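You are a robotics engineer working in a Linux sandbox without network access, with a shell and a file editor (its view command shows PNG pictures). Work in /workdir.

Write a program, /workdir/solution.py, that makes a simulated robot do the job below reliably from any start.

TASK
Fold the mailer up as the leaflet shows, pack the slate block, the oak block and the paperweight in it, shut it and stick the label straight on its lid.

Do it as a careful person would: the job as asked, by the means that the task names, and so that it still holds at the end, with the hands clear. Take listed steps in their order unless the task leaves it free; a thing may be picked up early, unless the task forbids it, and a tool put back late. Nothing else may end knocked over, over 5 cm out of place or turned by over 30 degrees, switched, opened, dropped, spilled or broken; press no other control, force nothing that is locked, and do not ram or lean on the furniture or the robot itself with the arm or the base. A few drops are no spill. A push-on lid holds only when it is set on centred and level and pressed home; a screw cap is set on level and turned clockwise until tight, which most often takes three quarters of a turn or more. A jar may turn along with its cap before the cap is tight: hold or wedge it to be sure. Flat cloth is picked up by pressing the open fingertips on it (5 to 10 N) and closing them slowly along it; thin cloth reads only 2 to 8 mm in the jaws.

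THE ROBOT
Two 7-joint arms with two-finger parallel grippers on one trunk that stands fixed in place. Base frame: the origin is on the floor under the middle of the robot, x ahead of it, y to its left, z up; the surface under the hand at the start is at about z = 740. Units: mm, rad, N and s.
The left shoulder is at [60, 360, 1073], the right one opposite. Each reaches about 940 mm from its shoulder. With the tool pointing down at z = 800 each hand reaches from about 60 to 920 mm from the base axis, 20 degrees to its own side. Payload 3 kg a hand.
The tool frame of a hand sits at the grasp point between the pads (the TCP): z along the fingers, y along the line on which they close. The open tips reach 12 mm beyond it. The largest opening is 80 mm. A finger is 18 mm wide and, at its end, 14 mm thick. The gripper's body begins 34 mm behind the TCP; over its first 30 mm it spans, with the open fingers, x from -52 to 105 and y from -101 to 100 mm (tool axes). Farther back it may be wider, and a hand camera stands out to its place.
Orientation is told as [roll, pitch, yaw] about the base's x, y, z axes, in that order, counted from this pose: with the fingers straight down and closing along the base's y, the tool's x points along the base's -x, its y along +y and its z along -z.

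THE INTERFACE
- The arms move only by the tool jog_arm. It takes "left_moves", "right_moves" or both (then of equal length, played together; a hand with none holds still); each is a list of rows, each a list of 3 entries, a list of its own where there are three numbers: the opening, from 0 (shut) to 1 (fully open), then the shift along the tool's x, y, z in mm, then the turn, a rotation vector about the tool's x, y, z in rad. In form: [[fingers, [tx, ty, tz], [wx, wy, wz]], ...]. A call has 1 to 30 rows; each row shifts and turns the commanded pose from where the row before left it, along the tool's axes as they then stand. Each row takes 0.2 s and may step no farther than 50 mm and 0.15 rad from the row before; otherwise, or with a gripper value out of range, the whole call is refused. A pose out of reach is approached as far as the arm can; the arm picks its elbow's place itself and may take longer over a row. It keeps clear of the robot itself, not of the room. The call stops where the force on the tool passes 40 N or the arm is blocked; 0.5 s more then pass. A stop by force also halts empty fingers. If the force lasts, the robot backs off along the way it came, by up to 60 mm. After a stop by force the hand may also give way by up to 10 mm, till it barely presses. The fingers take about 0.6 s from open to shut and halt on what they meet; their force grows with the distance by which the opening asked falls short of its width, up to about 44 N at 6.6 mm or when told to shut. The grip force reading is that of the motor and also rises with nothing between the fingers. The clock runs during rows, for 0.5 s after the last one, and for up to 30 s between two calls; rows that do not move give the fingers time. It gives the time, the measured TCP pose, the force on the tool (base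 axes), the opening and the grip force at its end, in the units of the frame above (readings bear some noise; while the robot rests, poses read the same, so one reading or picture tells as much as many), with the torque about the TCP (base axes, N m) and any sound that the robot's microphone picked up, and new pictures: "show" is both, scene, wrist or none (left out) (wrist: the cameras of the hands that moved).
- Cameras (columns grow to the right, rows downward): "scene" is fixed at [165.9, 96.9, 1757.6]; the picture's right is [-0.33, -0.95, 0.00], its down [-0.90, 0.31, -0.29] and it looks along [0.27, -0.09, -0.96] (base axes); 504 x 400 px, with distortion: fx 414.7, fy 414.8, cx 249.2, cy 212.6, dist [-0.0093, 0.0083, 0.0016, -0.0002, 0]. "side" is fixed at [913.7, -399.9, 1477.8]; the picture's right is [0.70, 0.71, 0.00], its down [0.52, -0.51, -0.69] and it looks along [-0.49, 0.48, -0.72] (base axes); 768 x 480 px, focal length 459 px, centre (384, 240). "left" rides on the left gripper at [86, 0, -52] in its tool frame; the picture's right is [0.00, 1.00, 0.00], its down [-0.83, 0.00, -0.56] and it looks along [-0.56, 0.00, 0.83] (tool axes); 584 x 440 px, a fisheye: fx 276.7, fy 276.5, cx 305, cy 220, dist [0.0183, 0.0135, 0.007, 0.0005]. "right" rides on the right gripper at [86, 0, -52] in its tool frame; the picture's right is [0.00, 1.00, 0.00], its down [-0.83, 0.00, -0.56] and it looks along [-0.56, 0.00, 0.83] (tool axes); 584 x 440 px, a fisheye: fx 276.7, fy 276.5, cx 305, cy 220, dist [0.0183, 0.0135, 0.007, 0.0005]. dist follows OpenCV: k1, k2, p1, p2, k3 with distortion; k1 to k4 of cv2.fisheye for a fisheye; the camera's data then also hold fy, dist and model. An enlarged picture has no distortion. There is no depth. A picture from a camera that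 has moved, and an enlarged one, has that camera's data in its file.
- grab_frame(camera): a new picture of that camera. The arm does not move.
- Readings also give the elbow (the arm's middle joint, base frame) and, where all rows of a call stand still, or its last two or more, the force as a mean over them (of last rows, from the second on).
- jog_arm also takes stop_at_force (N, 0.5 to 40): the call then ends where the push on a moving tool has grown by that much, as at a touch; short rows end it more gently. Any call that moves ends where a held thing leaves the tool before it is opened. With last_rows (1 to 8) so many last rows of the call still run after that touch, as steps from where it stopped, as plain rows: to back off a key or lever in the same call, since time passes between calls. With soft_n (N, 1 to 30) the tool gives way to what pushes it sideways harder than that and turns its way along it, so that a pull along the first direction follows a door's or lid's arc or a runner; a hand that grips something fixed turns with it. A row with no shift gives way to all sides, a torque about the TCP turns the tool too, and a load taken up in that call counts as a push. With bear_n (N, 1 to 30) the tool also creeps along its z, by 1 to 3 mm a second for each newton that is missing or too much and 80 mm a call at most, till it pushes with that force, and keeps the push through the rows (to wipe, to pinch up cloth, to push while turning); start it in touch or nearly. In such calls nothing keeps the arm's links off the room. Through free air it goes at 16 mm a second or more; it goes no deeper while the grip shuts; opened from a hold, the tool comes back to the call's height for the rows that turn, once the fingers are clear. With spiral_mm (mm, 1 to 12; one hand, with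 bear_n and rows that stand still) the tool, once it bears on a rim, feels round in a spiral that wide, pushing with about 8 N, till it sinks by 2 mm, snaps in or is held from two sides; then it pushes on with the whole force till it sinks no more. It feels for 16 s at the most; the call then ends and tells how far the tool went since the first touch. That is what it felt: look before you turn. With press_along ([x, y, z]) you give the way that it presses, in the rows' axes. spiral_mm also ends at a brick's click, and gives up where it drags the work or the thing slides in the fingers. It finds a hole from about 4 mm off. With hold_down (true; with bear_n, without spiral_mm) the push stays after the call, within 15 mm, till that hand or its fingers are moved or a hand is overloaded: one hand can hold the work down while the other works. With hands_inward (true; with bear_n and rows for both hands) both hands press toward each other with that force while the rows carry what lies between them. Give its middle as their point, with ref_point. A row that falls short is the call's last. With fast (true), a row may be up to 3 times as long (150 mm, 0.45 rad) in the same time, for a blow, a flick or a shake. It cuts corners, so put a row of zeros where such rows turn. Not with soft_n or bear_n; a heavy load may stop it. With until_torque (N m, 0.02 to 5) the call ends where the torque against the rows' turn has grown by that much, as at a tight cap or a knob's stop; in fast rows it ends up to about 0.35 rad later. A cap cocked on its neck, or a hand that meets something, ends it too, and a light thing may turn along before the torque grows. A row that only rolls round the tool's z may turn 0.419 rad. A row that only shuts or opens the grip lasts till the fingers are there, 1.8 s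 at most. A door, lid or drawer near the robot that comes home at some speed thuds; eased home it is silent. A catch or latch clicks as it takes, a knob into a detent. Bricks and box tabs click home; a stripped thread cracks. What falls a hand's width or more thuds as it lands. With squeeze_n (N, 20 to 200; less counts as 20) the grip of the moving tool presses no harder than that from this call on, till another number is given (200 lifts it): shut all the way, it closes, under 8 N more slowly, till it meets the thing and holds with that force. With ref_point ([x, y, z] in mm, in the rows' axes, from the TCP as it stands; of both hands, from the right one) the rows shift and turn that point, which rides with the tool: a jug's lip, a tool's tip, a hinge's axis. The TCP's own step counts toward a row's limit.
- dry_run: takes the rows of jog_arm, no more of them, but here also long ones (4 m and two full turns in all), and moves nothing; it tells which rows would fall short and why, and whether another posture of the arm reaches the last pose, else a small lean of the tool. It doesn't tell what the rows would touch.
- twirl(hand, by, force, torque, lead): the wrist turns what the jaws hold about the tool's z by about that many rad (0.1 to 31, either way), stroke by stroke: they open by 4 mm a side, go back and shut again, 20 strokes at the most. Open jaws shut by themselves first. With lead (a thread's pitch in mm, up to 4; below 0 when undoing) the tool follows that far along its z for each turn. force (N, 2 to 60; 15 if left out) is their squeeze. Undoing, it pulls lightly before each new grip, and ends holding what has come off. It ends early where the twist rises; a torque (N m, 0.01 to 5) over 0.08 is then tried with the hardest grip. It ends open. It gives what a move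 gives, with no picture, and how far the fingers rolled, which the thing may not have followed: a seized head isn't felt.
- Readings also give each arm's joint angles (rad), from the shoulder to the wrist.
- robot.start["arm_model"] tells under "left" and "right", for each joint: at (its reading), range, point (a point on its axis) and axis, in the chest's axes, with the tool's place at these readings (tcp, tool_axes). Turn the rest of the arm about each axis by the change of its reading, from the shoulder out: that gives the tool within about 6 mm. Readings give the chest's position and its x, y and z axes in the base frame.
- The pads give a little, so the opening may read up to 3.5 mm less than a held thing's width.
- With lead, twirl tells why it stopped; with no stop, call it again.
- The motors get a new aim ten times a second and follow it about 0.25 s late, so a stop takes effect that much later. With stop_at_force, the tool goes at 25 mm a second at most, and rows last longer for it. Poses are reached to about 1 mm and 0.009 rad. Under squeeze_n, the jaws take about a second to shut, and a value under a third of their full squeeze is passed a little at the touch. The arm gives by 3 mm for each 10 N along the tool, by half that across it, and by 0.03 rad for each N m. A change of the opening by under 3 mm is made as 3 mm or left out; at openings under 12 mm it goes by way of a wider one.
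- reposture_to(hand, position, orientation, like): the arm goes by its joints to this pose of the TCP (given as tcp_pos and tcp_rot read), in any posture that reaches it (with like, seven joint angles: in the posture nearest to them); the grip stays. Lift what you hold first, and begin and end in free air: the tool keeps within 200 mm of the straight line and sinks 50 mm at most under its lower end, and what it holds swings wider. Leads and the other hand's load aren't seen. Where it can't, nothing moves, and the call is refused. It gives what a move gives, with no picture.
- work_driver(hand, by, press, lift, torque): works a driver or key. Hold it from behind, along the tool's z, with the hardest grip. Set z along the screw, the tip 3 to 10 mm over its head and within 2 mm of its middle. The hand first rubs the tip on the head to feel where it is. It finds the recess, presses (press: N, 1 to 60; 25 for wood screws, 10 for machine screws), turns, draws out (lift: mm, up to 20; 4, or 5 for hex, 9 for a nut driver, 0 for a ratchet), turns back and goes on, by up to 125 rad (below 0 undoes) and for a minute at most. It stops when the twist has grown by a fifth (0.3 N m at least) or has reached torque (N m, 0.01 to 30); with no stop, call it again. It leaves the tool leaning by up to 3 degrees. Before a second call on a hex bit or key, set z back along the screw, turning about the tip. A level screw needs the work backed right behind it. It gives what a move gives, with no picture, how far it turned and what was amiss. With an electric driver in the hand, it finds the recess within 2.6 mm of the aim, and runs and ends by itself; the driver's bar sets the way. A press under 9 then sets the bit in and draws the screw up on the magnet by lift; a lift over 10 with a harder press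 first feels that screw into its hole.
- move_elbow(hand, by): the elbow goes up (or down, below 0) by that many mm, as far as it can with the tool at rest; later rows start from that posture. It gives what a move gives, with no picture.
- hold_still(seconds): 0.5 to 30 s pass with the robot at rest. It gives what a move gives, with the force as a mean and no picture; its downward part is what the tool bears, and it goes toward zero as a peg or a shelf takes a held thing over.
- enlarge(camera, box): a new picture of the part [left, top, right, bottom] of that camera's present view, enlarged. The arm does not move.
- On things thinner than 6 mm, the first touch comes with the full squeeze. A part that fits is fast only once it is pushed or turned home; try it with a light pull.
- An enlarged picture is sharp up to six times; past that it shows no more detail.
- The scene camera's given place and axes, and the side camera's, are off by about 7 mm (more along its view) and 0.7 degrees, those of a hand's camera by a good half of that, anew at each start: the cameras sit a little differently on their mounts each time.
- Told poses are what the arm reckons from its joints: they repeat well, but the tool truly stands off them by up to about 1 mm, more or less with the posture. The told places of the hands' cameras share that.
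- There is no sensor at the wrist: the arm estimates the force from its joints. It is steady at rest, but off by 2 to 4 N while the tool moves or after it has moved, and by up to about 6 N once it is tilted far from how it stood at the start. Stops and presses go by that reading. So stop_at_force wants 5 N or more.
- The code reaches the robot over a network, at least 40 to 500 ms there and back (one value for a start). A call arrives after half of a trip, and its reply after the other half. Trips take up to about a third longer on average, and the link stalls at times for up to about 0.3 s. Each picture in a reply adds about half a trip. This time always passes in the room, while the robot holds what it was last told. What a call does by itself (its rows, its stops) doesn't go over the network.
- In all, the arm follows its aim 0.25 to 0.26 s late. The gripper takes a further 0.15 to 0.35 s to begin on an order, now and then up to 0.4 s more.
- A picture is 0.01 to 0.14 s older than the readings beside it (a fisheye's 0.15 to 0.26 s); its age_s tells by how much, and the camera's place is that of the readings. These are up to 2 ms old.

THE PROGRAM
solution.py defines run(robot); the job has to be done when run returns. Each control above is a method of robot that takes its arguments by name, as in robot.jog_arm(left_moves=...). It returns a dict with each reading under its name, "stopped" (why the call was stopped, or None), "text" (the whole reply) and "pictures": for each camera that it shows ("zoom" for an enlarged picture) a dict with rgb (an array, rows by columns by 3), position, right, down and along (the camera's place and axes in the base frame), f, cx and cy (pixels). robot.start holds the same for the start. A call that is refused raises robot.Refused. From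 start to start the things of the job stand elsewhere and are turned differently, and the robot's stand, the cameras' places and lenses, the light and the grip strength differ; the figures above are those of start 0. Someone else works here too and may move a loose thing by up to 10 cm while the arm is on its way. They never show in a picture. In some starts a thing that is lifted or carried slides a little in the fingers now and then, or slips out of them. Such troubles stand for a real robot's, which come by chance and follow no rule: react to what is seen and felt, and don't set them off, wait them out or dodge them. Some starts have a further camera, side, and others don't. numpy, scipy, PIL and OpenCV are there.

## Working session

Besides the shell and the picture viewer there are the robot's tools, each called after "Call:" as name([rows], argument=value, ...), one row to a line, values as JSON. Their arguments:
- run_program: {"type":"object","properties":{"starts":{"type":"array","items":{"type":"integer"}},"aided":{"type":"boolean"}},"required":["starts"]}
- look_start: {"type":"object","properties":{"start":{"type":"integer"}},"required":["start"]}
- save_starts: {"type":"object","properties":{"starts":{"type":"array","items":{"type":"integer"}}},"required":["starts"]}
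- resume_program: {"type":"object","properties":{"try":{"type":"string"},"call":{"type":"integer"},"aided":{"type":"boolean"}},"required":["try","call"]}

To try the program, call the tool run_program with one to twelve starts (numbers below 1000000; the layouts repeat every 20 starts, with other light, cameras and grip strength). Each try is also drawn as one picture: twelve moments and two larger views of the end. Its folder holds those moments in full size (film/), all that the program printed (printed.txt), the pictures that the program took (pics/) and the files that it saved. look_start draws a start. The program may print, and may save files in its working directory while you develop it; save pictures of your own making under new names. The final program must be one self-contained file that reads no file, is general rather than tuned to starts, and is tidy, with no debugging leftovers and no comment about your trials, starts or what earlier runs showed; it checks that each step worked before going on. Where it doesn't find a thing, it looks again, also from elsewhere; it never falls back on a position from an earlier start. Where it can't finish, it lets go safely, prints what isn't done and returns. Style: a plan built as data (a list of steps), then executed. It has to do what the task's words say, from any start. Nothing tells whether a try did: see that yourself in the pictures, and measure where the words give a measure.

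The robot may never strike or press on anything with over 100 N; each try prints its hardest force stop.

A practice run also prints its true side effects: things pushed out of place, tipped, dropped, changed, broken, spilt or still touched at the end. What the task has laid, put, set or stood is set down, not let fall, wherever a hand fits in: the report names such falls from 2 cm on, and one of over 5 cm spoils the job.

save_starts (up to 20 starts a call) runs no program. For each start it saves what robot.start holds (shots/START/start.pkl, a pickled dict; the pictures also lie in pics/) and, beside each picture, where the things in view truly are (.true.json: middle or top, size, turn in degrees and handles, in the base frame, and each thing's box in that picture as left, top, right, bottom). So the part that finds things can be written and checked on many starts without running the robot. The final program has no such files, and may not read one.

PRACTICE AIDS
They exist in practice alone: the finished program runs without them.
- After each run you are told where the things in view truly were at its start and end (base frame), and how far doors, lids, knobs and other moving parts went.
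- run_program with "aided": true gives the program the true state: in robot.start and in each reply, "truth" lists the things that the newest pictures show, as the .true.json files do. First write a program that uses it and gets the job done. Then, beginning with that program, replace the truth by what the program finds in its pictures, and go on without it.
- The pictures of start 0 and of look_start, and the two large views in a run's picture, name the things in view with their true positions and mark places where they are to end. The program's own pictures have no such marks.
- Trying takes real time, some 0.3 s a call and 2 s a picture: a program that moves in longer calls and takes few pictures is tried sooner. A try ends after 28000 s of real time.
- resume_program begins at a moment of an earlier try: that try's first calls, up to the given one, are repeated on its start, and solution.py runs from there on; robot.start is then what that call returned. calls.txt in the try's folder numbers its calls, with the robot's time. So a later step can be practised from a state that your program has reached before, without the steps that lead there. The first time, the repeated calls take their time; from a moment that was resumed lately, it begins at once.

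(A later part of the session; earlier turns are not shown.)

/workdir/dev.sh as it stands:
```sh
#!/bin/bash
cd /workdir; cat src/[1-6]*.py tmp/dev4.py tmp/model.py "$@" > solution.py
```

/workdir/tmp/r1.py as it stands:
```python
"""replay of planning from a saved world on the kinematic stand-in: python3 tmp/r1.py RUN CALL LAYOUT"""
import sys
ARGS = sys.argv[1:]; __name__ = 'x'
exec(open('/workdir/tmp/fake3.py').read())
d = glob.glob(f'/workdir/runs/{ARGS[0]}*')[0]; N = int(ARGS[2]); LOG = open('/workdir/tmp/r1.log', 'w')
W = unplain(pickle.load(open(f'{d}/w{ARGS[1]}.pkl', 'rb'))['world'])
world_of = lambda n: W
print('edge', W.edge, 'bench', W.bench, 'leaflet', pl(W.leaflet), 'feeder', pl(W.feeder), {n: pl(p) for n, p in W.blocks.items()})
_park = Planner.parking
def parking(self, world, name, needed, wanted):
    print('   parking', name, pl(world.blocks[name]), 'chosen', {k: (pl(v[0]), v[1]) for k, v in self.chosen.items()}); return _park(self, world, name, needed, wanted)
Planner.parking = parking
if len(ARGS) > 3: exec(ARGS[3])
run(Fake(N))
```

```bash
cd /workdir; ./dev.sh; python3 -m py_compile solution.py
```

```text
(no output)
```

Call:
run_program(starts=[209,220,221,223,224,227,229,230,232,234,237,238], aided=true)

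```text
start 209: the program ran to its end; ended at 1244 s after 606 calls; force stops 0; side effects: none; picture: runs/112_start209/film.png
truly, at the start (base frame, mm): mailer middle [356.0, 194.0, 741.0], turned -97.0 degrees; slate block middle [605.0, -1.0, 748.0], turned -135.0 degrees; mailer inside top [360.0, 193.0, 743.0], turned -97.0 degrees; oak block middle [422.0, -136.0, 748.0], turned 94.0 degrees; paperweight middle [514.0, -164.0, 749.0], turned 42.0 degrees; label middle [449.0, 459.0, 815.0], turned -52.0 degrees; mailer left lid wing middle [536.0, 278.0, 741.0], turned to 0.0 degrees (shut 90.0, open 0.0); silver polish tin lid middle [505.0, -400.0, 879.0], turned -90.0 degrees; label feeder middle [480.0, 484.0, 777.0], turned -52.0 degrees; silver polish tin middle [505.0, -400.0, 870.0], turned -90.0 degrees; mailer left back ear middle [453.0, 295.0, 741.0], turned to 0.0 degrees (shut 90.0, open 0.0); mailer right lid wing middle [509.0, 67.0, 741.0], turned to 0.0 degrees (shut 90.0, open 0.0); mailer lid middle [523.0, 172.0, 741.0], turned to -0.0 degrees (shut 90.0, open 0.0); mailer tuck flap middle [602.0, 162.0, 741.0], turned to -0.0 degrees (shut 90.0, open 0.0); mailer right back ear middle [425.0, 71.0, 741.0], turned to 0.0 degrees (shut 90.0, open 0.0); mailer leaflet middle [775.0, 90.0, 873.0], turned -96.0 degrees
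truly, at the end (base frame, mm): mailer middle [523.0, 102.0, 741.0], turned -91.0 degrees; slate block middle [517.0, 141.0, 751.0], turned 179.0 degrees; mailer inside top [527.0, 102.0, 743.0], turned -91.0 degrees; oak block middle [448.0, 161.0, 748.0], turned -89.0 degrees; paperweight middle [680.0, 506.0, 749.0], turned 0.0 degrees; label middle [449.0, 459.0, 815.0], turned -52.0 degrees; silver polish tin lid middle [505.0, -400.0, 879.0], turned -90.0 degrees; silver polish tin middle [505.0, -400.0, 870.0], turned -90.0 degrees; polishing cloth middle [335.0, -404.0, 861.0], its own corners [[236.0, -297.0, 861.0], [225.0, -491.0, 861.0], [422.0, -504.0, 862.0], [433.0, -310.0, 862.0]], 100% lying open; lamp plug middle [640.0, -360.0, 932.0], turned 0.0 degrees; mailer left lid wing middle [578.0, 207.0, 858.0], turned to 0.1 degrees (shut 90.0, open 0.0); mailer tuck flap middle [576.0, 100.0, 938.0], turned to 0.3 degrees (shut 90.0, open 0.0); mailer left wall top middle [525.0, 192.0, 809.0], turned to 83.5 degrees (shut 90.0, open 0.0); mailer left front ear middle [497.0, 192.0, 774.0], turned to 89.5 degrees (shut 90.0, open 0.0); mailer left outer wall middle [525.0, 195.0, 775.0], turned to 89.6 degrees (shut 90.0, open 0.0); mailer left inner wall middle [525.0, 188.0, 777.0], turned to 95.9 degrees (shut 90.0, open 0.0)
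truly, parts that move: mailer left lid wing turns from 90 (shut) to 0 (open) degrees: 0 at the start, 0 to 0.2 on the way, 0.1 at the end; mailer left back ear turns from 90 (shut) to 0 (open) degrees: 0 at the start, -3.5 to 161.2 on the way, 89.5 at the end; mailer right lid wing turns from 90 (shut) to 0 (open) degrees: 0 at the start, -1.4 to 0.2 on the way, -1.2 at the end; mailer lid turns from 90 (shut) to 0 (open) degrees: -0 at the start, -0.2 to 12.4 on the way, -0.1 at the end; mailer tuck flap turns from 90 (shut) to 0 (open) degrees: -0 at the start, -0 to 13.2 on the way, 0.3 at the end; mailer right back ear turns from 90 (shut) to 0 (open) degrees: 0 at the start, -1.2 to 146.1 on the way, 89.4 at the end; mailer left wall top turns from 90 (shut) to 0 (open) degrees: -0 at the start, -0.7 to 99.1 on the way, 83.5 at the end; mailer left outer wall turns from 90 (shut) to 0 (open) degrees: -0 at the start, -0.7 to 90.5 on the way, 89.6 at the end
Stopped: could not move the oak block aside. Not done: pack the oak block, pack the paperweight, crease the tuck, crease the lid, crease the left wing, crease the right wing, put the wings in, shut the lid, lay the label on, press the label down

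start 220: the simulator could not run this start; take another

start 221: the program ran to its end; ended at 1340 s after 680 calls; force stops 0; side effects: none; picture: runs/112_start221/film.png
truly, at the start (base frame, mm): mailer middle [612.0, 166.0, 741.0], turned 177.0 degrees; slate block middle [634.0, -288.0, 748.0], turned 50.0 degrees; mailer inside top [612.0, 162.0, 743.0], turned 177.0 degrees; oak block middle [725.0, -261.0, 748.0], turned -24.0 degrees; paperweight middle [569.0, -191.0, 749.0], turned 28.0 degrees; label middle [641.0, 435.0, 815.0], turned -90.0 degrees; mailer tuck flap middle [599.0, -82.0, 741.0], turned to -0.0 degrees (shut 90.0, open 0.0); silver polish tin lid middle [655.0, -500.0, 879.0], turned -90.0 degrees; silver polish tin middle [655.0, -500.0, 870.0], turned -90.0 degrees; mailer right front ear middle [504.0, 255.0, 741.0], turned to -0.0 degrees (shut 90.0, open 0.0); mailer front wall middle [616.0, 251.0, 741.0], turned to 0.0 degrees (shut 90.0, open 0.0); polishing cloth middle [485.0, -504.0, 861.0], its own corners [[386.0, -397.0, 861.0], [375.0, -591.0, 861.0], [572.0, -604.0, 862.0], [583.0, -410.0, 862.0]], 100% lying open; mailer right outer wall middle [485.0, 172.0, 741.0], turned to -0.0 degrees (shut 90.0, open 0.0); mailer lid middle [603.0, -2.0, 741.0], turned to -0.0 degrees (shut 90.0, open 0.0); mailer right wall top middle [448.0, 174.0, 741.0], turned to -0.0 degrees (shut 90.0, open 0.0); label feeder middle [681.0, 435.0, 777.0], turned -90.0 degrees
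truly, at the end (base frame, mm): mailer middle [512.0, 68.0, 741.0], turned -87.0 degrees; slate block middle [504.0, 120.0, 751.0], turned -178.0 degrees; mailer inside top [516.0, 69.0, 743.0], turned -87.0 degrees; oak block middle [506.0, 81.0, 751.0], turned 3.0 degrees; paperweight middle [509.0, 32.0, 752.0], turned -177.0 degrees; label middle [509.0, 54.0, 808.0], turned -84.0 degrees; polishing cloth middle [485.0, -504.0, 861.0], its own corners [[386.0, -397.0, 861.0], [375.0, -591.0, 861.0], [572.0, -604.0, 862.0], [583.0, -410.0, 862.0]], 100% lying open; mailer left wall top middle [507.0, 158.0, 808.0], turned to 92.5 degrees (shut 90.0, open 0.0); mailer left front ear middle [478.0, 157.0, 774.0], turned to 89.5 degrees (shut 90.0, open 0.0); mailer left outer wall middle [507.0, 162.0, 775.0], turned to 89.6 degrees (shut 90.0, open 0.0); mailer left lid wing middle [510.0, 151.0, 782.0], turned to 88.1 degrees (shut 90.0, open 0.0); mailer left inner wall middle [508.0, 155.0, 776.0], turned to 87.8 degrees (shut 90.0, open 0.0); mailer left back ear middle [535.0, 160.0, 773.0], turned to 89.5 degrees (shut 90.0, open 0.0); silver polish tin lid middle [655.0, -500.0, 879.0], turned -90.0 degrees; silver polish tin middle [655.0, -500.0, 870.0], turned -90.0 degrees; mailer lid middle [512.0, 68.0, 806.0], turned to 91.5 degrees (shut 90.0, open 0.0)
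truly, parts that move: mailer tuck flap turns from 90 (shut) to 0 (open) degrees: -0 at the start, -0 to 120.1 on the way, 88.1 at the end; mailer right front ear turns from 90 (shut) to 0 (open) degrees: -0 at the start, -10.3 to 157.8 on the way, 89.5 at the end; mailer front wall turns from 90 (shut) to 0 (open) degrees: 0 at the start, 0 to 140 on the way, 89.2 at the end; mailer right outer wall turns from 90 (shut) to 0 (open) degrees: -0 at the start, -0 to 90.6 on the way, 89.6 at the end; mailer lid turns from 90 (shut) to 0 (open) degrees: -0 at the start, -5.2 to 91.5 on the way, 91.5 at the end; mailer right wall top turns from 90 (shut) to 0 (open) degrees: -0 at the start, -0 to 95 on the way, 92.3 at the end; mailer left lid wing turns from 90 (shut) to 0 (open) degrees: 0 at the start, -1.3 to 90.5 on the way, 88.1 at the end; mailer right inner wall turns from 90 (shut) to 0 (open) degrees: -0 at the start, -0 to 110.7 on the way, 88.1 at the end

start 223: the program ran to its end; ended at 1545 s after 762 calls; force stops 0; side effects: none; picture: runs/112_start223/film.png
truly, at the start (base frame, mm): mailer middle [644.0, 215.0, 741.0], turned -35.0 degrees; slate block middle [705.0, -178.0, 748.0], turned -93.0 degrees; mailer inside top [646.0, 218.0, 743.0], turned -35.0 degrees; oak block middle [508.0, 22.0, 748.0], turned 2.0 degrees; paperweight middle [458.0, -54.0, 749.0], turned 125.0 degrees; label middle [565.0, 516.0, 815.0], turned -92.0 degrees; lamp plug middle [790.0, -360.0, 932.0], turned 0.0 degrees; silver polish tin lid middle [655.0, -400.0, 879.0], turned -90.0 degrees; silver polish tin middle [655.0, -400.0, 870.0], turned -90.0 degrees; mailer left inner wall middle [480.0, 329.0, 741.0], turned to -0.0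 degrees (shut 90.0, open 0.0); polishing cloth middle [485.0, -404.0, 861.0], its own corners [[386.0, -297.0, 861.0], [375.0, -491.0, 861.0], [572.0, -504.0, 862.0], [583.0, -310.0, 862.0]], 100% lying open; mailer left wall top middle [510.0, 309.0, 741.0], turned to -0.0 degrees (shut 90.0, open 0.0); mailer left outer wall middle [540.0, 288.0, 741.0], turned to -0.0 degrees (shut 90.0, open 0.0); mailer left back ear middle [599.0, 348.0, 741.0], turned to 0.0 degrees (shut 90.0, open 0.0); mailer left front ear middle [504.0, 211.0, 741.0], turned to -0.0 degrees (shut 90.0, open 0.0); label feeder middle [605.0, 515.0, 777.0], turned -92.0 degrees
truly, at the end (base frame, mm): mailer middle [537.0, 137.0, 741.0], turned -101.0 degrees; slate block middle [543.0, 190.0, 751.0], turned -11.0 degrees; mailer inside top [541.0, 136.0, 743.0], turned -101.0 degrees; oak block middle [534.0, 152.0, 751.0], turned -11.0 degrees; paperweight middle [526.0, 102.0, 752.0], turned -11.0 degrees; label middle [531.0, 122.0, 808.0], turned -101.0 degrees; polishing cloth middle [485.0, -404.0, 861.0], its own corners [[386.0, -297.0, 861.0], [375.0, -491.0, 861.0], [572.0, -504.0, 862.0], [583.0, -310.0, 862.0]], 100% lying open; mailer left wall top middle [555.0, 225.0, 808.0], turned to 92.7 degrees (shut 90.0, open 0.0); silver polish tin lid middle [655.0, -400.0, 879.0], turned -90.0 degrees; silver polish tin middle [655.0, -400.0, 870.0], turned -90.0 degrees; mailer left front ear middle [526.0, 231.0, 774.0], turned to 89.5 degrees (shut 90.0, open 0.0); mailer left lid wing middle [555.0, 218.0, 782.0], turned to 88.1 degrees (shut 90.0, open 0.0); battery middle [478.0, -561.0, 891.0], turned -90.0 degrees; mailer left outer wall middle [555.0, 229.0, 775.0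], turned to 89.6 degrees (shut 90.0, open 0.0); mailer left inner wall middle [554.0, 222.0, 776.0], turned to 87.7 degrees (shut 90.0, open 0.0); mailer lid middle [538.0, 137.0, 806.0], turned to 91.5 degrees (shut 90.0, open 0.0)
truly, parts that move: mailer left inner wall turns from 90 (shut) to 0 (open) degrees: -0 at the start, -0 to 109.9 on the way, 87.7 at the end; mailer left wall top turns from 90 (shut) to 0 (open) degrees: -0 at the start, -0 to 98.9 on the way, 92.7 at the end; mailer left outer wall turns from 90 (shut) to 0 (open) degrees: -0 at the start, -0.2 to 90.5 on the way, 89.6 at the end; mailer left back ear turns from 90 (shut) to 0 (open) degrees: 0 at the start, -1.2 to 161 on the way, 89.5 at the end; mailer left front ear turns from 90 (shut) to 0 (open) degrees: -0 at the start, -6.4 to 160.8 on the way, 89.5 at the end; mailer right front ear turns from 90 (shut) to 0 (open) degrees: -0 at the start, -6.4 to 158.3 on the way, 89.5 at the end; mailer front wall turns from 90 (shut) to 0 (open) degrees: 0 at the start, 0 to 138.1 on the way, 89.3 at the end; mailer back wall turns from 90 (shut) to 0 (open) degrees: -0 at the start, -0.2 to 91.2 on the way, 91.1 at the end

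start 224: the program ran to its end; ended at 1477 s after 772 calls; force stops 0; side effects: none; picture: runs/112_start224/film.png
truly, at the start (base frame, mm): mailer middle [358.0, 77.0, 741.0], turned -74.0 degrees; slate block middle [545.0, -211.0, 748.0], turned -137.0 degrees; mailer inside top [361.0, 78.0, 743.0], turned -74.0 degrees; oak block middle [641.0, -278.0, 748.0], turned 62.0 degrees; paperweight middle [608.0, -115.0, 749.0], turned -73.0 degrees; label middle [566.0, 387.0, 815.0], turned -122.0 degrees; lamp plug middle [690.0, -460.0, 932.0], turned 0.0 degrees; label feeder middle [600.0, 366.0, 777.0], turned -122.0 degrees; silver polish tin lid middle [555.0, -500.0, 879.0], turned -90.0 degrees; silver polish tin middle [555.0, -500.0, 870.0], turned -90.0 degrees; mailer tuck flap middle [596.0, 146.0, 741.0], turned to -0.0 degrees (shut 90.0, open 0.0); mailer left lid wing middle [489.0, 226.0, 741.0], turned to 0.0 degrees (shut 90.0, open 0.0); mailer lid middle [519.0, 124.0, 741.0], turned to -0.0 degrees (shut 90.0, open 0.0); polishing cloth middle [385.0, -504.0, 861.0], its own corners [[286.0, -397.0, 861.0], [275.0, -591.0, 861.0], [472.0, -604.0, 862.0], [483.0, -410.0, 862.0]], 100% lying open; mailer left back ear middle [406.0, 208.0, 741.0], turned to 0.0 degrees (shut 90.0, open 0.0); mailer right inner wall middle [413.0, -115.0, 741.0], turned to -0.0 degrees (shut 90.0, open 0.0)
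truly, at the end (base frame, mm): mailer middle [477.0, 5.0, 741.0], turned -90.0 degrees; slate block middle [471.0, 57.0, 751.0], turned 180.0 degrees; mailer inside top [481.0, 5.0, 743.0], turned -90.0 degrees; paperweight middle [470.0, -31.0, 752.0], turned 179.0 degrees; label middle [476.0, -13.0, 808.0], turned -91.0 degrees; polishing cloth middle [385.0, -504.0, 861.0], its own corners [[286.0, -397.0, 861.0], [275.0, -591.0, 861.0], [472.0, -604.0, 862.0], [483.0, -410.0, 862.0]], 100% lying open; silver polish tin lid middle [555.0, -500.0, 879.0], turned -90.0 degrees; silver polish tin middle [555.0, -500.0, 870.0], turned -90.0 degrees; mailer right wall top middle [476.0, -85.0, 808.0], turned to 93.2 degrees (shut 90.0, open 0.0); label feeder middle [600.0, 366.0, 777.0], turned -122.0 degrees; lamp plug middle [690.0, -460.0, 932.0], turned 0.0 degrees; mailer left wall top middle [477.0, 95.0, 808.0], turned to 93.5 degrees (shut 90.0, open 0.0); mailer right outer wall middle [476.0, -89.0, 775.0], turned to 89.6 degrees (shut 90.0, open 0.0); mailer right front ear middle [447.0, -85.0, 774.0], turned to 89.5 degrees (shut 90.0, open 0.0); mailer right lid wing middle [478.0, -78.0, 782.0], turned to 88.1 degrees (shut 90.0, open 0.0); mailer right inner wall middle [476.0, -82.0, 775.0], turned to 87.2 degrees (shut 90.0, open 0.0)
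truly, parts that move: mailer tuck flap turns from 90 (shut) to 0 (open) degrees: -0 at the start, -0 to 111 on the way, 88.1 at the end; mailer left lid wing turns from 90 (shut) to 0 (open) degrees: 0 at the start, -7.4 to 91 on the way, 89.1 at the end; mailer lid turns from 90 (shut) to 0 (open) degrees: -0 at the start, -5.4 to 91.5 on the way, 91.5 at the end; mailer left back ear turns from 90 (shut) to 0 (open) degrees: 0 at the start, -6 to 161.5 on the way, 89.5 at the end; mailer right inner wall turns from 90 (shut) to 0 (open) degrees: -0 at the start, -0 to 109.6 on the way, 87.2 at the end; mailer left inner wall turns from 90 (shut) to 0 (open) degrees: -0 at the start, -0 to 107.7 on the way, 85.9 at the end; mailer left wall top turns from 90 (shut) to 0 (open) degrees: -0 at the start, -0.8 to 98.7 on the way, 93.5 at the end; mailer left outer wall turns from 90 (shut) to 0 (open) degrees: -0 at the start, -0.7 to 90.5 on the way, 89.6 at the end

start 227: the program ran to its end; ended at 1061 s after 476 calls; force stops 0; side effects: none; picture: runs/112_start227/film.png
truly, at the start (base frame, mm): mailer middle [611.0, 207.0, 742.0], turned -100.0 degrees; slate block middle [701.0, -182.0, 748.0], turned -124.0 degrees; mailer inside top [615.0, 207.0, 743.0], turned -100.0 degrees; oak block middle [681.0, -299.0, 748.0], turned -125.0 degrees; paperweight middle [767.0, -47.0, 749.0], turned -128.0 degrees; label middle [755.0, 388.0, 815.0], turned -102.0 degrees; mailer left outer wall middle [633.0, 332.0, 742.0], turned to -0.0 degrees (shut 90.0, open 0.0); mailer left front ear middle [548.0, 333.0, 742.0], turned to -0.0 degrees (shut 90.0, open 0.0); mailer left wall top middle [639.0, 369.0, 742.0], turned to 0.0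 degrees (shut 90.0, open 0.0); mailer left inner wall middle [645.0, 404.0, 741.0], turned to 0.0 degrees (shut 90.0, open 0.0); mailer left back ear middle [713.0, 304.0, 742.0], turned to 0.0 degrees (shut 90.0, open 0.0); mailer front wall middle [527.0, 222.0, 742.0], turned to 0.0 degrees (shut 90.0, open 0.0); polishing cloth middle [585.0, -505.0, 861.0], its own corners [[486.0, -397.0, 861.0], [475.0, -591.0, 861.0], [672.0, -604.0, 862.0], [683.0, -410.0, 862.0]], 100% lying open; label feeder middle [795.0, 380.0, 777.0], turned -102.0 degrees; silver polish tin lid middle [755.0, -500.0, 879.0], turned -90.0 degrees; mailer back wall middle [695.0, 193.0, 742.0], turned to -0.0 degrees (shut 90.0, open 0.0)
truly, at the end (base frame, mm): mailer middle [556.0, 71.0, 741.0], turned -78.0 degrees; slate block middle [537.0, 119.0, 751.0], turned 12.0 degrees; mailer inside top [560.0, 71.0, 743.0], turned -78.0 degrees; oak block middle [547.0, 81.0, 751.0], turned 12.0 degrees; paperweight middle [873.0, -293.0, 749.0], turned -180.0 degrees; label middle [755.0, 388.0, 815.0], turned -102.0 degrees; mailer left lid wing middle [584.0, 186.0, 858.0], turned to 0.0 degrees (shut 90.0, open 0.0); mailer left wall top middle [537.0, 159.0, 809.0], turned to 89.5 degrees (shut 90.0, open 0.0); mailer tuck flap middle [608.0, 82.0, 938.0], turned to -0.1 degrees (shut 90.0, open 0.0); polishing cloth middle [585.0, -505.0, 861.0], its own corners [[486.0, -397.0, 861.0], [475.0, -591.0, 861.0], [672.0, -604.0, 862.0], [683.0, -410.0, 862.0]], 100% lying open; mailer left front ear middle [508.0, 152.0, 774.0], turned to 89.4 degrees (shut 90.0, open 0.0); mailer left outer wall middle [536.0, 162.0, 775.0], turned to 89.6 degrees (shut 90.0, open 0.0); mailer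 left inner wall middle [537.0, 155.0, 776.0], turned to 89.9 degrees (shut 90.0, open 0.0); mailer left back ear middle [565.0, 165.0, 774.0], turned to 89.4 degrees (shut 90.0, open 0.0); mailer lid middle [607.0, 82.0, 858.0], turned to 0.2 degrees (shut 90.0, open 0.0); mailer right lid wing middle [631.0, -22.0, 858.0], turned to -1.1 degrees (shut 90.0, open 0.0)
truly, parts that move: mailer left outer wall turns from 90 (shut) to 0 (open) degrees: -0 at the start, -0.6 to 90.5 on the way, 89.6 at the end; mailer left front ear turns from 90 (shut) to 0 (open) degrees: -0 at the start, -11.3 to 160.6 on the way, 89.4 at the end; mailer left wall top turns from 90 (shut) to 0 (open) degrees: 0 at the start, -0.6 to 98.8 on the way, 89.5 at the end; mailer left inner wall turns from 90 (shut) to 0 (open) degrees: 0 at the start, 0 to 107.9 on the way, 89.9 at the end; mailer left back ear turns from 90 (shut) to 0 (open) degrees: 0 at the start, -6.1 to 160.7 on the way, 89.4 at the end; mailer front wall turns from 90 (shut) to 0 (open) degrees: 0 at the start, 0 to 140.5 on the way, 89.3 at the end; mailer back wall turns from 90 (shut) to 0 (open) degrees: -0 at the start, -0.2 to 90.2 on the way, 89.3 at the end; mailer right front ear turns from 90 (shut) to 0 (open) degrees: -0 at the start, -11.3 to 155.9 on the way, 89.4 at the end
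Stopped: found no safe way to pack the paperweight. Not done: pack the paperweight, crease the tuck, crease the lid, crease the left wing, crease the right wing, put the wings in, shut the lid, lay the label on, press the label down

start 229: the program ran to its end; ended at 1329 s after 657 calls; force stops 4, the hardest at 40 N; side effects: none; picture: runs/112_start229/film.png
truly, at the start (base frame, mm): mailer middle [356.0, 194.0, 741.0], turned -97.0 degrees; slate block middle [605.0, -1.0, 748.0], turned -135.0 degrees; mailer inside top [360.0, 193.0, 743.0], turned -97.0 degrees; oak block middle [422.0, -135.0, 748.0], turned 94.0 degrees; paperweight middle [514.0, -164.0, 749.0], turned 42.0 degrees; label middle [448.0, 459.0, 815.0], turned -52.0 degrees; mailer right lid wing middle [509.0, 67.0, 741.0], turned to 0.0 degrees (shut 90.0, open 0.0); label feeder middle [480.0, 484.0, 777.0], turned -52.0 degrees; mailer left lid wing middle [536.0, 278.0, 741.0], turned to 0.0 degrees (shut 90.0, open 0.0); mailer right back ear middle [425.0, 71.0, 741.0], turned to 0.0 degrees (shut 90.0, open 0.0); mailer left back ear middle [453.0, 295.0, 741.0], turned to 0.0 degrees (shut 90.0, open 0.0); mailer leaflet middle [775.0, 90.0, 873.0], turned -96.0 degrees; mailer right inner wall middle [331.0, -4.0, 741.0], turned to -0.0 degrees (shut 90.0, open 0.0); mailer tuck flap middle [602.0, 162.0, 741.0], turned to -0.0 degrees (shut 90.0, open 0.0); mailer lid middle [523.0, 172.0, 741.0], turned to -0.0 degrees (shut 90.0, open 0.0); mailer right wall top middle [336.0, 31.0, 741.0], turned to -0.0 degrees (shut 90.0, open 0.0)
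truly, at the end (base frame, mm): mailer middle [533.0, 261.0, 754.0], turned -48.0 degrees; slate block middle [679.0, 504.0, 748.0], turned -180.0 degrees; mailer inside top [536.0, 264.0, 754.0], turned -48.0 degrees; oak block middle [655.0, -193.0, 748.0], turned 90.0 degrees; paperweight middle [305.0, -143.0, 749.0], turned 1.0 degrees; label middle [449.0, 461.0, 815.0], turned -49.0 degrees; silver polish tin lid middle [505.0, -400.0, 879.0], turned -90.0 degrees; silver polish tin middle [505.0, -400.0, 870.0], turned -90.0 degrees; polishing cloth middle [335.0, -404.0, 861.0], its own corners [[236.0, -297.0, 861.0], [225.0, -491.0, 861.0], [422.0, -504.0, 862.0], [433.0, -310.0, 862.0]], 100% lying open; lamp plug middle [640.0, -360.0, 932.0], turned 0.0 degrees; mailer left front ear middle [405.0, 298.0, 790.0], turned to 0.3 degrees (shut 90.0, open 0.0); mailer front wall middle [479.0, 213.0, 791.0], turned to 35.2 degrees (shut 90.0, open 0.0); mailer left outer wall middle [448.0, 356.0, 754.0], turned to 0.5 degrees (shut 90.0, open 0.0); mailer left wall top middle [424.0, 383.0, 755.0], turned to 0.5 degrees (shut 90.0, open 0.0); mailer left inner wall middle [400.0, 410.0, 756.0], turned to 0.3 degrees (shut 90.0, open 0.0); battery middle [383.0, -561.0, 891.0], turned -90.0 degrees
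truly, parts that move: mailer right lid wing turns from 90 (shut) to 0 (open) degrees: 0 at the start, -1.4 to 2.1 on the way, 2.1 at the end; mailer left lid wing turns from 90 (shut) to 0 (open) degrees: 0 at the start, -1.5 to 0.9 on the way, 0.1 at the end; mailer right back ear turns from 90 (shut) to 0 (open) degrees: 0 at the start, -6.2 to 145.9 on the way, 85.8 at the end; mailer left back ear turns from 90 (shut) to 0 (open) degrees: 0 at the start, -1.2 to 0.6 on the way, 0.5 at the end; mailer right inner wall turns from 90 (shut) to 0 (open) degrees: -0 at the start, -1.1 to 7 on the way, 1.1 at the end; mailer tuck flap turns from 90 (shut) to 0 (open) degrees: -0 at the start, -0 to 2.5 on the way, 1.1 at the end; mailer lid turns from 90 (shut) to 0 (open) degrees: -0 at the start, -0.2 to 16 on the way, 3.5 at the end; mailer right wall top turns from 90 (shut) to 0 (open) degrees: -0 at the start, -3.9 to 7.8 on the way, 1 at the end
Stopped: could not raise the front wall. Not done: raise the front wall, raise the back wall, roll the right side in, fold the left ears in, raise the left side, roll the left side in, pack the slate block, pack the oak block, pack the paperweight, crease the tuck, crease the lid, crease the left wing, crease the right wing, put the wings in, shut the lid, lay the label on, press the label down

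start 230: the program ran to its end; ended at 1492 s after 702 calls; force stops 0; side effects: none; picture: runs/112_start230/film.png
truly, at the start (base frame, mm): mailer middle [387.0, 94.0, 741.0], turned -128.0 degrees; slate block middle [683.0, -135.0, 748.0], turned 97.0 degrees; mailer inside top [390.0, 92.0, 743.0], turned -128.0 degrees; oak block middle [537.0, -265.0, 748.0], turned 153.0 degrees; paperweight middle [552.0, -171.0, 749.0], turned 69.0 degrees; label middle [621.0, 342.0, 815.0], turned -64.0 degrees; mailer left inner wall middle [509.0, 252.0, 741.0], turned to -0.0 degrees (shut 90.0, open 0.0); mailer left wall top middle [487.0, 224.0, 741.0], turned to -0.0 degrees (shut 90.0, open 0.0); mailer left outer wall middle [464.0, 194.0, 741.0], turned to -0.0 degrees (shut 90.0, open 0.0); mailer left front ear middle [390.0, 234.0, 741.0], turned to -0.0 degrees (shut 90.0, open 0.0); mailer left back ear middle [522.0, 132.0, 741.0], turned to 0.0 degrees (shut 90.0, open 0.0); mailer right lid wing middle [454.0, -93.0, 741.0], turned to 0.0 degrees (shut 90.0, open 0.0); label feeder middle [658.0, 359.0, 777.0], turned -64.0 degrees; silver polish tin lid middle [555.0, -500.0, 879.0], turned -90.0 degrees; mailer tuck flap middle [583.0, -58.0, 741.0], turned to -0.0 degrees (shut 90.0, open 0.0); silver polish tin middle [555.0, -500.0, 870.0], turned -90.0 degrees
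truly, at the end (base frame, mm): mailer middle [462.0, 33.0, 741.0], turned -86.0 degrees; slate block middle [452.0, 82.0, 751.0], turned -176.0 degrees; mailer inside top [466.0, 34.0, 743.0], turned -86.0 degrees; oak block middle [455.0, 42.0, 751.0], turned -176.0 degrees; paperweight middle [458.0, -4.0, 752.0], turned 5.0 degrees; label middle [463.0, 14.0, 808.0], turned -85.0 degrees; polishing cloth middle [385.0, -504.0, 861.0], its own corners [[286.0, -397.0, 861.0], [275.0, -591.0, 861.0], [472.0, -604.0, 862.0], [483.0, -410.0, 862.0]], 100% lying open; silver polish tin lid middle [555.0, -500.0, 879.0], turned -90.0 degrees; silver polish tin middle [555.0, -500.0, 870.0], turned -90.0 degrees; mailer left wall top middle [456.0, 123.0, 808.0], turned to 92.9 degrees (shut 90.0, open 0.0); lamp plug middle [690.0, -460.0, 932.0], turned 0.0 degrees; mailer right wall top middle [469.0, -57.0, 808.0], turned to 92.6 degrees (shut 90.0, open 0.0); mailer left outer wall middle [456.0, 127.0, 775.0], turned to 89.6 degrees (shut 90.0, open 0.0); mailer left lid wing middle [458.0, 116.0, 782.0], turned to 88.1 degrees (shut 90.0, open 0.0); mailer left front ear middle [427.0, 121.0, 774.0], turned to 89.5 degrees (shut 90.0, open 0.0); mailer left inner wall middle [456.0, 120.0, 776.0], turned to 87.4 degrees (shut 90.0, open 0.0)
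truly, parts that move: mailer left inner wall turns from 90 (shut) to 0 (open) degrees: -0 at the start, -0.2 to 110.5 on the way, 87.4 at the end; mailer left wall top turns from 90 (shut) to 0 (open) degrees: -0 at the start, -0.2 to 99 on the way, 92.9 at the end; mailer left outer wall turns from 90 (shut) to 0 (open) degrees: -0 at the start, -1 to 90.5 on the way, 89.6 at the end; mailer left front ear turns from 90 (shut) to 0 (open) degrees: -0 at the start, -10.3 to 161.1 on the way, 89.5 at the end; mailer left back ear turns from 90 (shut) to 0 (open) degrees: 0 at the start, -1.2 to 160.7 on the way, 89.5 at the end; mailer right lid wing turns from 90 (shut) to 0 (open) degrees: 0 at the start, -8.4 to 90.2 on the way, 88.1 at the end; mailer tuck flap turns from 90 (shut) to 0 (open) degrees: -0 at the start, -0 to 119 on the way, 88.1 at the end; mailer lid turns from 90 (shut) to 0 (open) degrees: -0 at the start, -4.9 to 91.5 on the way, 91.5 at the end

start 232: the program ran to its end; ended at 1417 s after 724 calls; force stops 0; side effects: none; picture: runs/112_start232/film.png
truly, at the start (base frame, mm): mailer middle [484.0, 141.0, 741.0], turned -129.0 degrees; slate block middle [701.0, -135.0, 748.0], turned 49.0 degrees; mailer inside top [487.0, 138.0, 743.0], turned -129.0 degrees; oak block middle [595.0, -157.0, 748.0], turned -124.0 degrees; paperweight middle [792.0, -147.0, 749.0], turned -95.0 degrees; label middle [695.0, 438.0, 815.0], turned -115.0 degrees; mailer left front ear middle [489.0, 281.0, 741.0], turned to -0.0 degrees (shut 90.0, open 0.0); mailer left wall top middle [586.0, 269.0, 741.0], turned to -0.0 degrees (shut 90.0, open 0.0); mailer left inner wall middle [608.0, 297.0, 741.0], turned to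 -0.0 degrees (shut 90.0, open 0.0); mailer left outer wall middle [563.0, 240.0, 741.0], turned to -0.0 degrees (shut 90.0, open 0.0); silver polish tin lid middle [655.0, -500.0, 879.0], turned -90.0 degrees; mailer left back ear middle [620.0, 177.0, 741.0], turned to 0.0 degrees (shut 90.0, open 0.0); label feeder middle [731.0, 421.0, 777.0], turned -115.0 degrees; mailer front wall middle [418.0, 194.0, 741.0], turned to 0.0 degrees (shut 90.0, open 0.0); silver polish tin middle [655.0, -500.0, 870.0], turned -90.0 degrees; polishing cloth middle [485.0, -504.0, 861.0], its own corners [[386.0, -397.0, 861.0], [375.0, -591.0, 861.0], [572.0, -604.0, 862.0], [583.0, -410.0, 862.0]], 100% lying open
truly, at the end (base frame, mm): mailer middle [489.0, 32.0, 741.0], turned -90.0 degrees; slate block middle [482.0, 83.0, 751.0], turned 0.0 degrees; mailer inside top [493.0, 32.0, 743.0], turned -90.0 degrees; oak block middle [483.0, 44.0, 751.0], turned 179.0 degrees; paperweight middle [483.0, -3.0, 752.0], turned 180.0 degrees; label middle [485.0, 16.0, 808.0], turned -89.0 degrees; polishing cloth middle [485.0, -504.0, 861.0], its own corners [[386.0, -397.0, 861.0], [375.0, -591.0, 861.0], [572.0, -604.0, 862.0], [583.0, -410.0, 862.0]], 100% lying open; mailer left wall top middle [489.0, 122.0, 808.0], turned to 93.2 degrees (shut 90.0, open 0.0); mailer right wall top middle [488.0, -58.0, 808.0], turned to 92.9 degrees (shut 90.0, open 0.0); mailer left front ear middle [460.0, 123.0, 774.0], turned to 89.5 degrees (shut 90.0, open 0.0); mailer left outer wall middle [489.0, 126.0, 775.0], turned to 89.6 degrees (shut 90.0, open 0.0); mailer left lid wing middle [491.0, 115.0, 782.0], turned to 88.1 degrees (shut 90.0, open 0.0); mailer left inner wall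 middle [489.0, 119.0, 775.0], turned to 87.2 degrees (shut 90.0, open 0.0); silver polish tin lid middle [655.0, -500.0, 879.0], turned -90.0 degrees; mailer left back ear middle [518.0, 122.0, 773.0], turned to 89.5 degrees (shut 90.0, open 0.0); silver polish tin middle [655.0, -500.0, 870.0], turned -90.0 degrees
truly, parts that move: mailer left front ear turns from 90 (shut) to 0 (open) degrees: -0 at the start, -11.3 to 160.3 on the way, 89.5 at the end; mailer left wall top turns from 90 (shut) to 0 (open) degrees: -0 at the start, -0.6 to 98.8 on the way, 93.2 at the end; mailer left inner wall turns from 90 (shut) to 0 (open) degrees: -0 at the start, -0 to 109.4 on the way, 87.2 at the end; mailer left outer wall turns from 90 (shut) to 0 (open) degrees: -0 at the start, -0.9 to 90.5 on the way, 89.6 at the end; mailer left back ear turns from 90 (shut) to 0 (open) degrees: 0 at the start, -5.8 to 161.3 on the way, 89.5 at the end; mailer front wall turns from 90 (shut) to 0 (open) degrees: 0 at the start, 0 to 140.5 on the way, 89.2 at the end; mailer right lid wing turns from 90 (shut) to 0 (open) degrees: 0 at the start, -1.4 to 88.8 on the way, 88.1 at the end; mailer right front ear turns from 90 (shut) to 0 (open) degrees: -0 at the start, -11.3 to 156.6 on the way, 89.5 at the end

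start 234: the program ran to its end; ended at 1517 s after 695 calls; force stops 1, the hardest at 40 N; side effects: none; picture: runs/112_start234/film.png
truly, at the start (base frame, mm): mailer middle [364.0, 50.0, 741.0], turned -78.0 degrees; slate block middle [692.0, -154.0, 748.0], turned 94.0 degrees; mailer inside top [368.0, 51.0, 743.0], turned -78.0 degrees; oak block middle [603.0, -119.0, 748.0], turned -155.0 degrees; paperweight middle [684.0, 31.0, 749.0], turned 82.0 degrees; label middle [430.0, 490.0, 815.0], turned -124.0 degrees; mailer left lid wing middle [505.0, 190.0, 741.0], turned to 0.0 degrees (shut 90.0, open 0.0); lamp plug middle [690.0, -410.0, 932.0], turned 0.0 degrees; mailer left back ear middle [422.0, 178.0, 741.0], turned to 0.0 degrees (shut 90.0, open 0.0); label feeder middle [463.0, 468.0, 777.0], turned -124.0 degrees; silver polish tin lid middle [555.0, -450.0, 879.0], turned -90.0 degrees; silver polish tin middle [555.0, -450.0, 870.0], turned -90.0 degrees; mailer left inner wall middle [322.0, 246.0, 741.0], turned to -0.0 degrees (shut 90.0, open 0.0); mailer left wall top middle [329.0, 210.0, 741.0], turned to -0.0 degrees (shut 90.0, open 0.0); mailer right inner wall middle [406.0, -145.0, 741.0], turned to -0.0 degrees (shut 90.0, open 0.0); mailer right lid wing middle [551.0, -18.0, 741.0], turned to 0.0 degrees (shut 90.0, open 0.0)
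truly, at the end (base frame, mm): mailer middle [471.0, 52.0, 741.0], turned -87.0 degrees; slate block middle [463.0, 105.0, 751.0], turned -177.0 degrees; mailer inside top [475.0, 52.0, 743.0], turned -87.0 degrees; oak block middle [465.0, 65.0, 751.0], turned -177.0 degrees; paperweight middle [469.0, 16.0, 752.0], turned -177.0 degrees; label middle [470.0, 40.0, 808.0], turned -86.0 degrees; polishing cloth middle [385.0, -454.0, 861.0], its own corners [[286.0, -347.0, 861.0], [275.0, -541.0, 861.0], [472.0, -554.0, 862.0], [483.0, -360.0, 862.0]], 100% lying open; silver polish tin lid middle [555.0, -450.0, 879.0], turned -90.0 degrees; silver polish tin middle [555.0, -450.0, 870.0], turned -90.0 degrees; mailer left wall top middle [466.0, 142.0, 808.0], turned to 93.1 degrees (shut 90.0, open 0.0); lamp plug middle [690.0, -410.0, 932.0], turned 0.0 degrees; label feeder middle [463.0, 468.0, 777.0], turned -124.0 degrees; mailer left outer wall middle [466.0, 145.0, 775.0], turned to 89.6 degrees (shut 90.0, open 0.0); mailer left lid wing middle [468.0, 135.0, 782.0], turned to 88.1 degrees (shut 90.0, open 0.0); mailer left front ear middle [437.0, 140.0, 774.0], turned to 89.5 degrees (shut 90.0, open 0.0); mailer left inner wall middle [466.0, 139.0, 775.0], turned to 87.3 degrees (shut 90.0, open 0.0)
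truly, parts that move: mailer left lid wing turns from 90 (shut) to 0 (open) degrees: 0 at the start, -6 to 89.8 on the way, 88.1 at the end; mailer left back ear turns from 90 (shut) to 0 (open) degrees: 0 at the start, -1.2 to 161.2 on the way, 89.5 at the end; mailer left inner wall turns from 90 (shut) to 0 (open) degrees: -0 at the start, -0 to 111.6 on the way, 87.3 at the end; mailer left wall top turns from 90 (shut) to 0 (open) degrees: -0 at the start, -0 to 99 on the way, 93.1 at the end; mailer right inner wall turns from 90 (shut) to 0 (open) degrees: -0 at the start, -0 to 112.9 on the way, 87.7 at the end; mailer right lid wing turns from 90 (shut) to 0 (open) degrees: 0 at the start, -1.3 to 94 on the way, 88.1 at the end; mailer right back ear turns from 90 (shut) to 0 (open) degrees: 0 at the start, -6.4 to 147.3 on the way, 89.5 at the end; mailer right wall top turns from 90 (shut) to 0 (open) degrees: -0 at the start, -0.7 to 95 on the way, 92.7 at the end

start 237: the simulator could not run this start; take another

start 238: the program ran to its end; ended at 719 s after 381 calls; force stops 0; side effects: none; picture: runs/112_start238/film.png
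truly, at the start (base frame, mm): mailer middle [523.0, 149.0, 741.0], turned -88.0 degrees; slate block middle [814.0, -150.0, 748.0], turned -90.0 degrees; mailer inside top [527.0, 149.0, 743.0], turned -88.0 degrees; oak block middle [659.0, -68.0, 748.0], turned -178.0 degrees; paperweight middle [729.0, -253.0, 749.0], turned -1.0 degrees; label middle [647.0, 379.0, 815.0], turned -83.0 degrees; mailer left wall top middle [517.0, 312.0, 741.0], turned to -0.0 degrees (shut 90.0, open 0.0); silver polish tin lid middle [705.0, -450.0, 879.0], turned -90.0 degrees; mailer left outer wall middle [518.0, 275.0, 741.0], turned to -0.0 degrees (shut 90.0, open 0.0); mailer left inner wall middle [516.0, 348.0, 741.0], turned to -0.0 degrees (shut 90.0, open 0.0); mailer left back ear middle [602.0, 264.0, 741.0], turned to 0.0 degrees (shut 90.0, open 0.0); silver polish tin middle [705.0, -450.0, 870.0], turned -90.0 degrees; label feeder middle [687.0, 384.0, 777.0], turned -83.0 degrees; lamp plug middle [840.0, -410.0, 932.0], turned 0.0 degrees; mailer left front ear middle [435.0, 258.0, 741.0], turned to -0.0 degrees (shut 90.0, open 0.0); polishing cloth middle [535.0, -455.0, 861.0], its own corners [[436.0, -347.0, 861.0], [425.0, -541.0, 861.0], [622.0, -554.0, 862.0], [633.0, -360.0, 862.0]], 100% lying open
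truly, at the end (base frame, mm): mailer middle [506.0, 89.0, 741.0], turned -77.0 degrees; slate block middle [814.0, -150.0, 748.0], turned -90.0 degrees; mailer inside top [510.0, 90.0, 743.0], turned -77.0 degrees; oak block middle [730.0, -121.0, 748.0], turned 179.0 degrees; paperweight middle [729.0, -253.0, 749.0], turned -1.0 degrees; label middle [647.0, 379.0, 815.0], turned -83.0 degrees; mailer left lid wing middle [533.0, 205.0, 858.0], turned to 0.0 degrees (shut 90.0, open 0.0); polishing cloth middle [535.0, -455.0, 861.0], its own corners [[436.0, -347.0, 861.0], [425.0, -541.0, 861.0], [622.0, -554.0, 862.0], [633.0, -360.0, 862.0]], 100% lying open; mailer tuck flap middle [558.0, 101.0, 938.0], turned to 0.2 degrees (shut 90.0, open 0.0); mailer left wall top middle [486.0, 177.0, 808.0], turned to 93.6 degrees (shut 90.0, open 0.0); mailer left outer wall middle [485.0, 181.0, 775.0], turned to 89.6 degrees (shut 90.0, open 0.0); mailer lid middle [557.0, 101.0, 858.0], turned to 0.3 degrees (shut 90.0, open 0.0); mailer left front ear middle [457.0, 171.0, 774.0], turned to 89.4 degrees (shut 90.0, open 0.0); mailer left inner wall middle [486.0, 174.0, 775.0], turned to 85.7 degrees (shut 90.0, open 0.0); mailer left back ear middle [514.0, 184.0, 774.0], turned to 89.4 degrees (shut 90.0, open 0.0); silver polish tin lid middle [705.0, -450.0, 879.0], turned -90.0 degrees
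truly, parts that move: mailer left wall top turns from 90 (shut) to 0 (open) degrees: -0 at the start, -0.1 to 99 on the way, 93.6 at the end; mailer left outer wall turns from 90 (shut) to 0 (open) degrees: -0 at the start, -0.7 to 90.5 on the way, 89.6 at the end; mailer left inner wall turns from 90 (shut) to 0 (open) degrees: -0 at the start, -0.1 to 108.7 on the way, 85.7 at the end; mailer left back ear turns from 90 (shut) to 0 (open) degrees: 0 at the start, -1.2 to 161.1 on the way, 89.4 at the end; mailer left front ear turns from 90 (shut) to 0 (open) degrees: -0 at the start, -10.9 to 160.4 on the way, 89.4 at the end; mailer front wall turns from 90 (shut) to 0 (open) degrees: 0 at the start, 0 to 140.3 on the way, 89.1 at the end; mailer right inner wall turns from 90 (shut) to 0 (open) degrees: -0 at the start, -0 to 109.7 on the way, 90 at the end; mailer right wall top turns from 90 (shut) to 0 (open) degrees: -0 at the start, -0.7 to 90.1 on the way, 89.4 at the end
Stopped: found no safe way to pack the slate block. Not done: pack the slate block, pack the oak block, pack the paperweight, crease the tuck, crease the lid, crease the left wing, crease the right wing, put the wings in, shut the lid, lay the label on, press the label down
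```

```bash
cd /workdir; for s in 227 238; do echo "== $s"; grep -E ' > |SETBACK|STUCK' runs/112_start$s/log.txt | cut -c1-170 | tail -14; tail -8 runs/112_start$s/log.txt | cut -c1-260; done
```

```text
== 227
128 t=274 (612,207,-100) [F=82] > slide the mailer (525,-5,-90) 1,l m=25 (2r 1s)
143 t=302 (524,-5,-90) [F=82] > raise the back wall  1,l,r m=20 (1r 1s)
190 t=402 (518,-4,-91) [F=82 B=79 L=3] > move the slate block aside ['(780,-195,0)'] r,0,60.0 m=24 (30r 16s)
212 t=454 (518,-4,-91) [F=82 B=79 L=3] > slide the mailer (555,70,-78) 1,l m=25 (4r 1s)
226 t=480 (555,70,-78) [F=82 B=78] > fold the right ears in  1,l,r m=25 (3r 1s)
262 t=557 (555,70,-78) [F=82 B=66 rFe=87 rBe=87] > raise the right side  1,l,r m=11 (4r 2s)
285 t=603 (556,70,-78) [F=82 B=66 rFe=87 rBe=87 rO=37] > roll the right side in  1,l,r m=25 (2r 1s)
321 t=678 (556,70,-78) [F=89 B=89 rI=90] > fold the left ears in  -1,r,l m=25 (6r 2s)
357 t=758 (557,70,-78) [F=89 B=89 rI=90 lFe=87 lBe=87] > raise the left side  -1,r,l m=25 (4r 1s)
378 t=801 (557,70,-78) [F=89 B=89 rI=90 lFe=87 lBe=87 lO=38] > roll the left side in  -1,r,l m=25 (2r 1s)
413 t=870 (556,70,-78) [F=89 B=89 rI=90 lI=90] > move the paperweight aside ['(605,-245,0)'] r,90,60.0 m=24 (474r 8s)
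   SETBACK call 421 step 6C: the right jaws shut to 0 mm
431 t=911 (556,71,-78) [F=89 B=89 rI=90 lI=90] > pack the slate block  r,0,60.0 m=15 (2455r 98s)
453 t=984 (556,71,-78) [F=89 B=89 rI=90 lI=90] > pack the oak block  r,0,140.0 m=-2 (1333r 27s)
  467 17M jog_ t=1049 [F=89 B=89 lI=90 rI=88] m[556, 71, 741],-78,0 l[0,1,-2]w80 r[1,1,0]w43@[-12.0,-6.8,36.9]
  468 18M jog_ t=1050 [F=89 B=89 lI=90 rI=88] m[556, 71, 741],-78,0 l[0,1,-2]w80 r[1,0,-1]w49@[-12.0,-6.9,37.0]
  469 19M jog_ t=1052 [F=89 B=89 lI=90 rT=91] m[556, 71, 741],-78,0 l[0,1,-3]w80 r[0,1,-1]w49@[-11.4,-7.0,109.5]
  470 22R jog_ t=1054 [rT=91 F=89 B=89 lI=90] m[556, 71, 741],-78,0 l[1,-1,-1]w80 r[0,0,0]w49@[-10.4,-5.3,300.6]
  471 22R repo t=1056 [rT=91 lT=90 lFe=89 rFe=89 lO=90 rO=90] m[556, 71, 741],-78,0 l[2,1,-1]w80 r[0,1,0]w49
  472 22R repo t=1058 [lI=90] m[556, 71, 741],-78,0 l[4,0,-2]w80 r[0,1,0]w49
  473 22R jog_ t=1060 [lI=90] m[556, 71, 741],-78,0 l[4,0,-2]w80 r[0,1,0]w80@[326.7,-197.9,319.7]
   look 26 {'p': '(874,-294,0)'} feeder (755,389,-102) filled 5247 label None {'s': '(537,119,12)', 'o': '(547,81,12)', 'p': '(873,-293,-180)', 'l': '(755,388,-102)'}
== 238
25 t=33 (524,149,-88) [] > loosen the front wall  1,l,r,0 m=25 (1r 0s)
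53 t=101 (522,150,-88) [F=14] > raise the front wall  1,l,r,0,1 m=25 (1r 0s)
80 t=155 (522,150,-87) [F=82] > move the oak block aside ['(730,-120,0)'] r,0,60.0 m=24 (8r 6s)
102 t=192 (522,150,-87) [F=82] > slide the mailer (475,45,-90) 1,l m=25 (2r 1s)
117 t=216 (476,45,-90) [F=82] > raise the back wall  -1,r,l m=20 (1r 1s)
164 t=303 (472,43,-89) [F=82 B=78 L=3] > slide the mailer (505,90,-78) 1,l m=25 (39r 18s)
178 t=341 (506,90,-78) [F=82 B=76 L=3] > fold the right ears in  1,l,r m=12 (3r 1s)
216 t=414 (507,90,-78) [F=82 B=63 rFe=87 rBe=87] > raise the right side  1,l,r m=17 (4r 2s)
243 t=460 (507,89,-78) [F=82 B=64 rFe=87 rBe=87 rO=38] > roll the right side in  1,l,r m=25 (2r 1s)
278 t=526 (506,89,-77) [F=89 B=89 rI=90] > fold the left ears in  -1,r,l m=25 (6r 2s)
316 t=601 (506,89,-77) [F=89 B=89 rI=90 lFe=87 lBe=87] > raise the left side  -1,r,l m=25 (4r 1s)
337 t=640 (507,89,-77) [F=89 B=89 rI=90 lFe=87 lBe=87 lO=37] > roll the left side in  -1,r,l m=25 (2r 1s)
  372 18R jog_ t=710 [rI=90 F=89] m[506, 89, 741],-77,0 l[1,0,0]w80 r[-1,-1,-1]w50@[74.6,-67.7,300.1]
  373 18R repo t=711 [rI=90 lT=94] m[506, 89, 741],-77,0 l[1,0,0]w80 r[-1,-2,-2]w50
  374 18R repo t=713 [lT=94 lO=90 rI=90] m[506, 89, 741],-77,0 l[1,-1,1]w80 r[-1,-2,0]w50
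  375 18R repo t=714 [lI=86] m[506, 89, 741],-77,0 l[1,0,0]w80 r[-1,-3,-2]w50
  376 18R repo t=716 [lI=86] m[506, 89, 741],-77,0 l[1,0,1]w80 r[-1,-3,-1]w50
  377 18R repo t=717 [lI=86] m[506, 89, 741],-77,0 l[1,-1,0]w80 r[-1,-3,-2]w50
  378 18R jog_ t=718 [lI=86] m[506, 89, 741],-77,0 l[1,-1,0]w80 r[0,-3,-2]w80@[351.9,-159.6,320.3]
   look 16 {'s': '(817,-150,91)', 'o': '(730,-120,0)', 'p': '(731,-253,180)'} feeder (647,381,-83) filled 26 label None {'s': '(814,-150,-90)', 'o': '(730,-121,179)', 'p': '(729,-253,-1)', 'l': '(647,379,-83)'}
```

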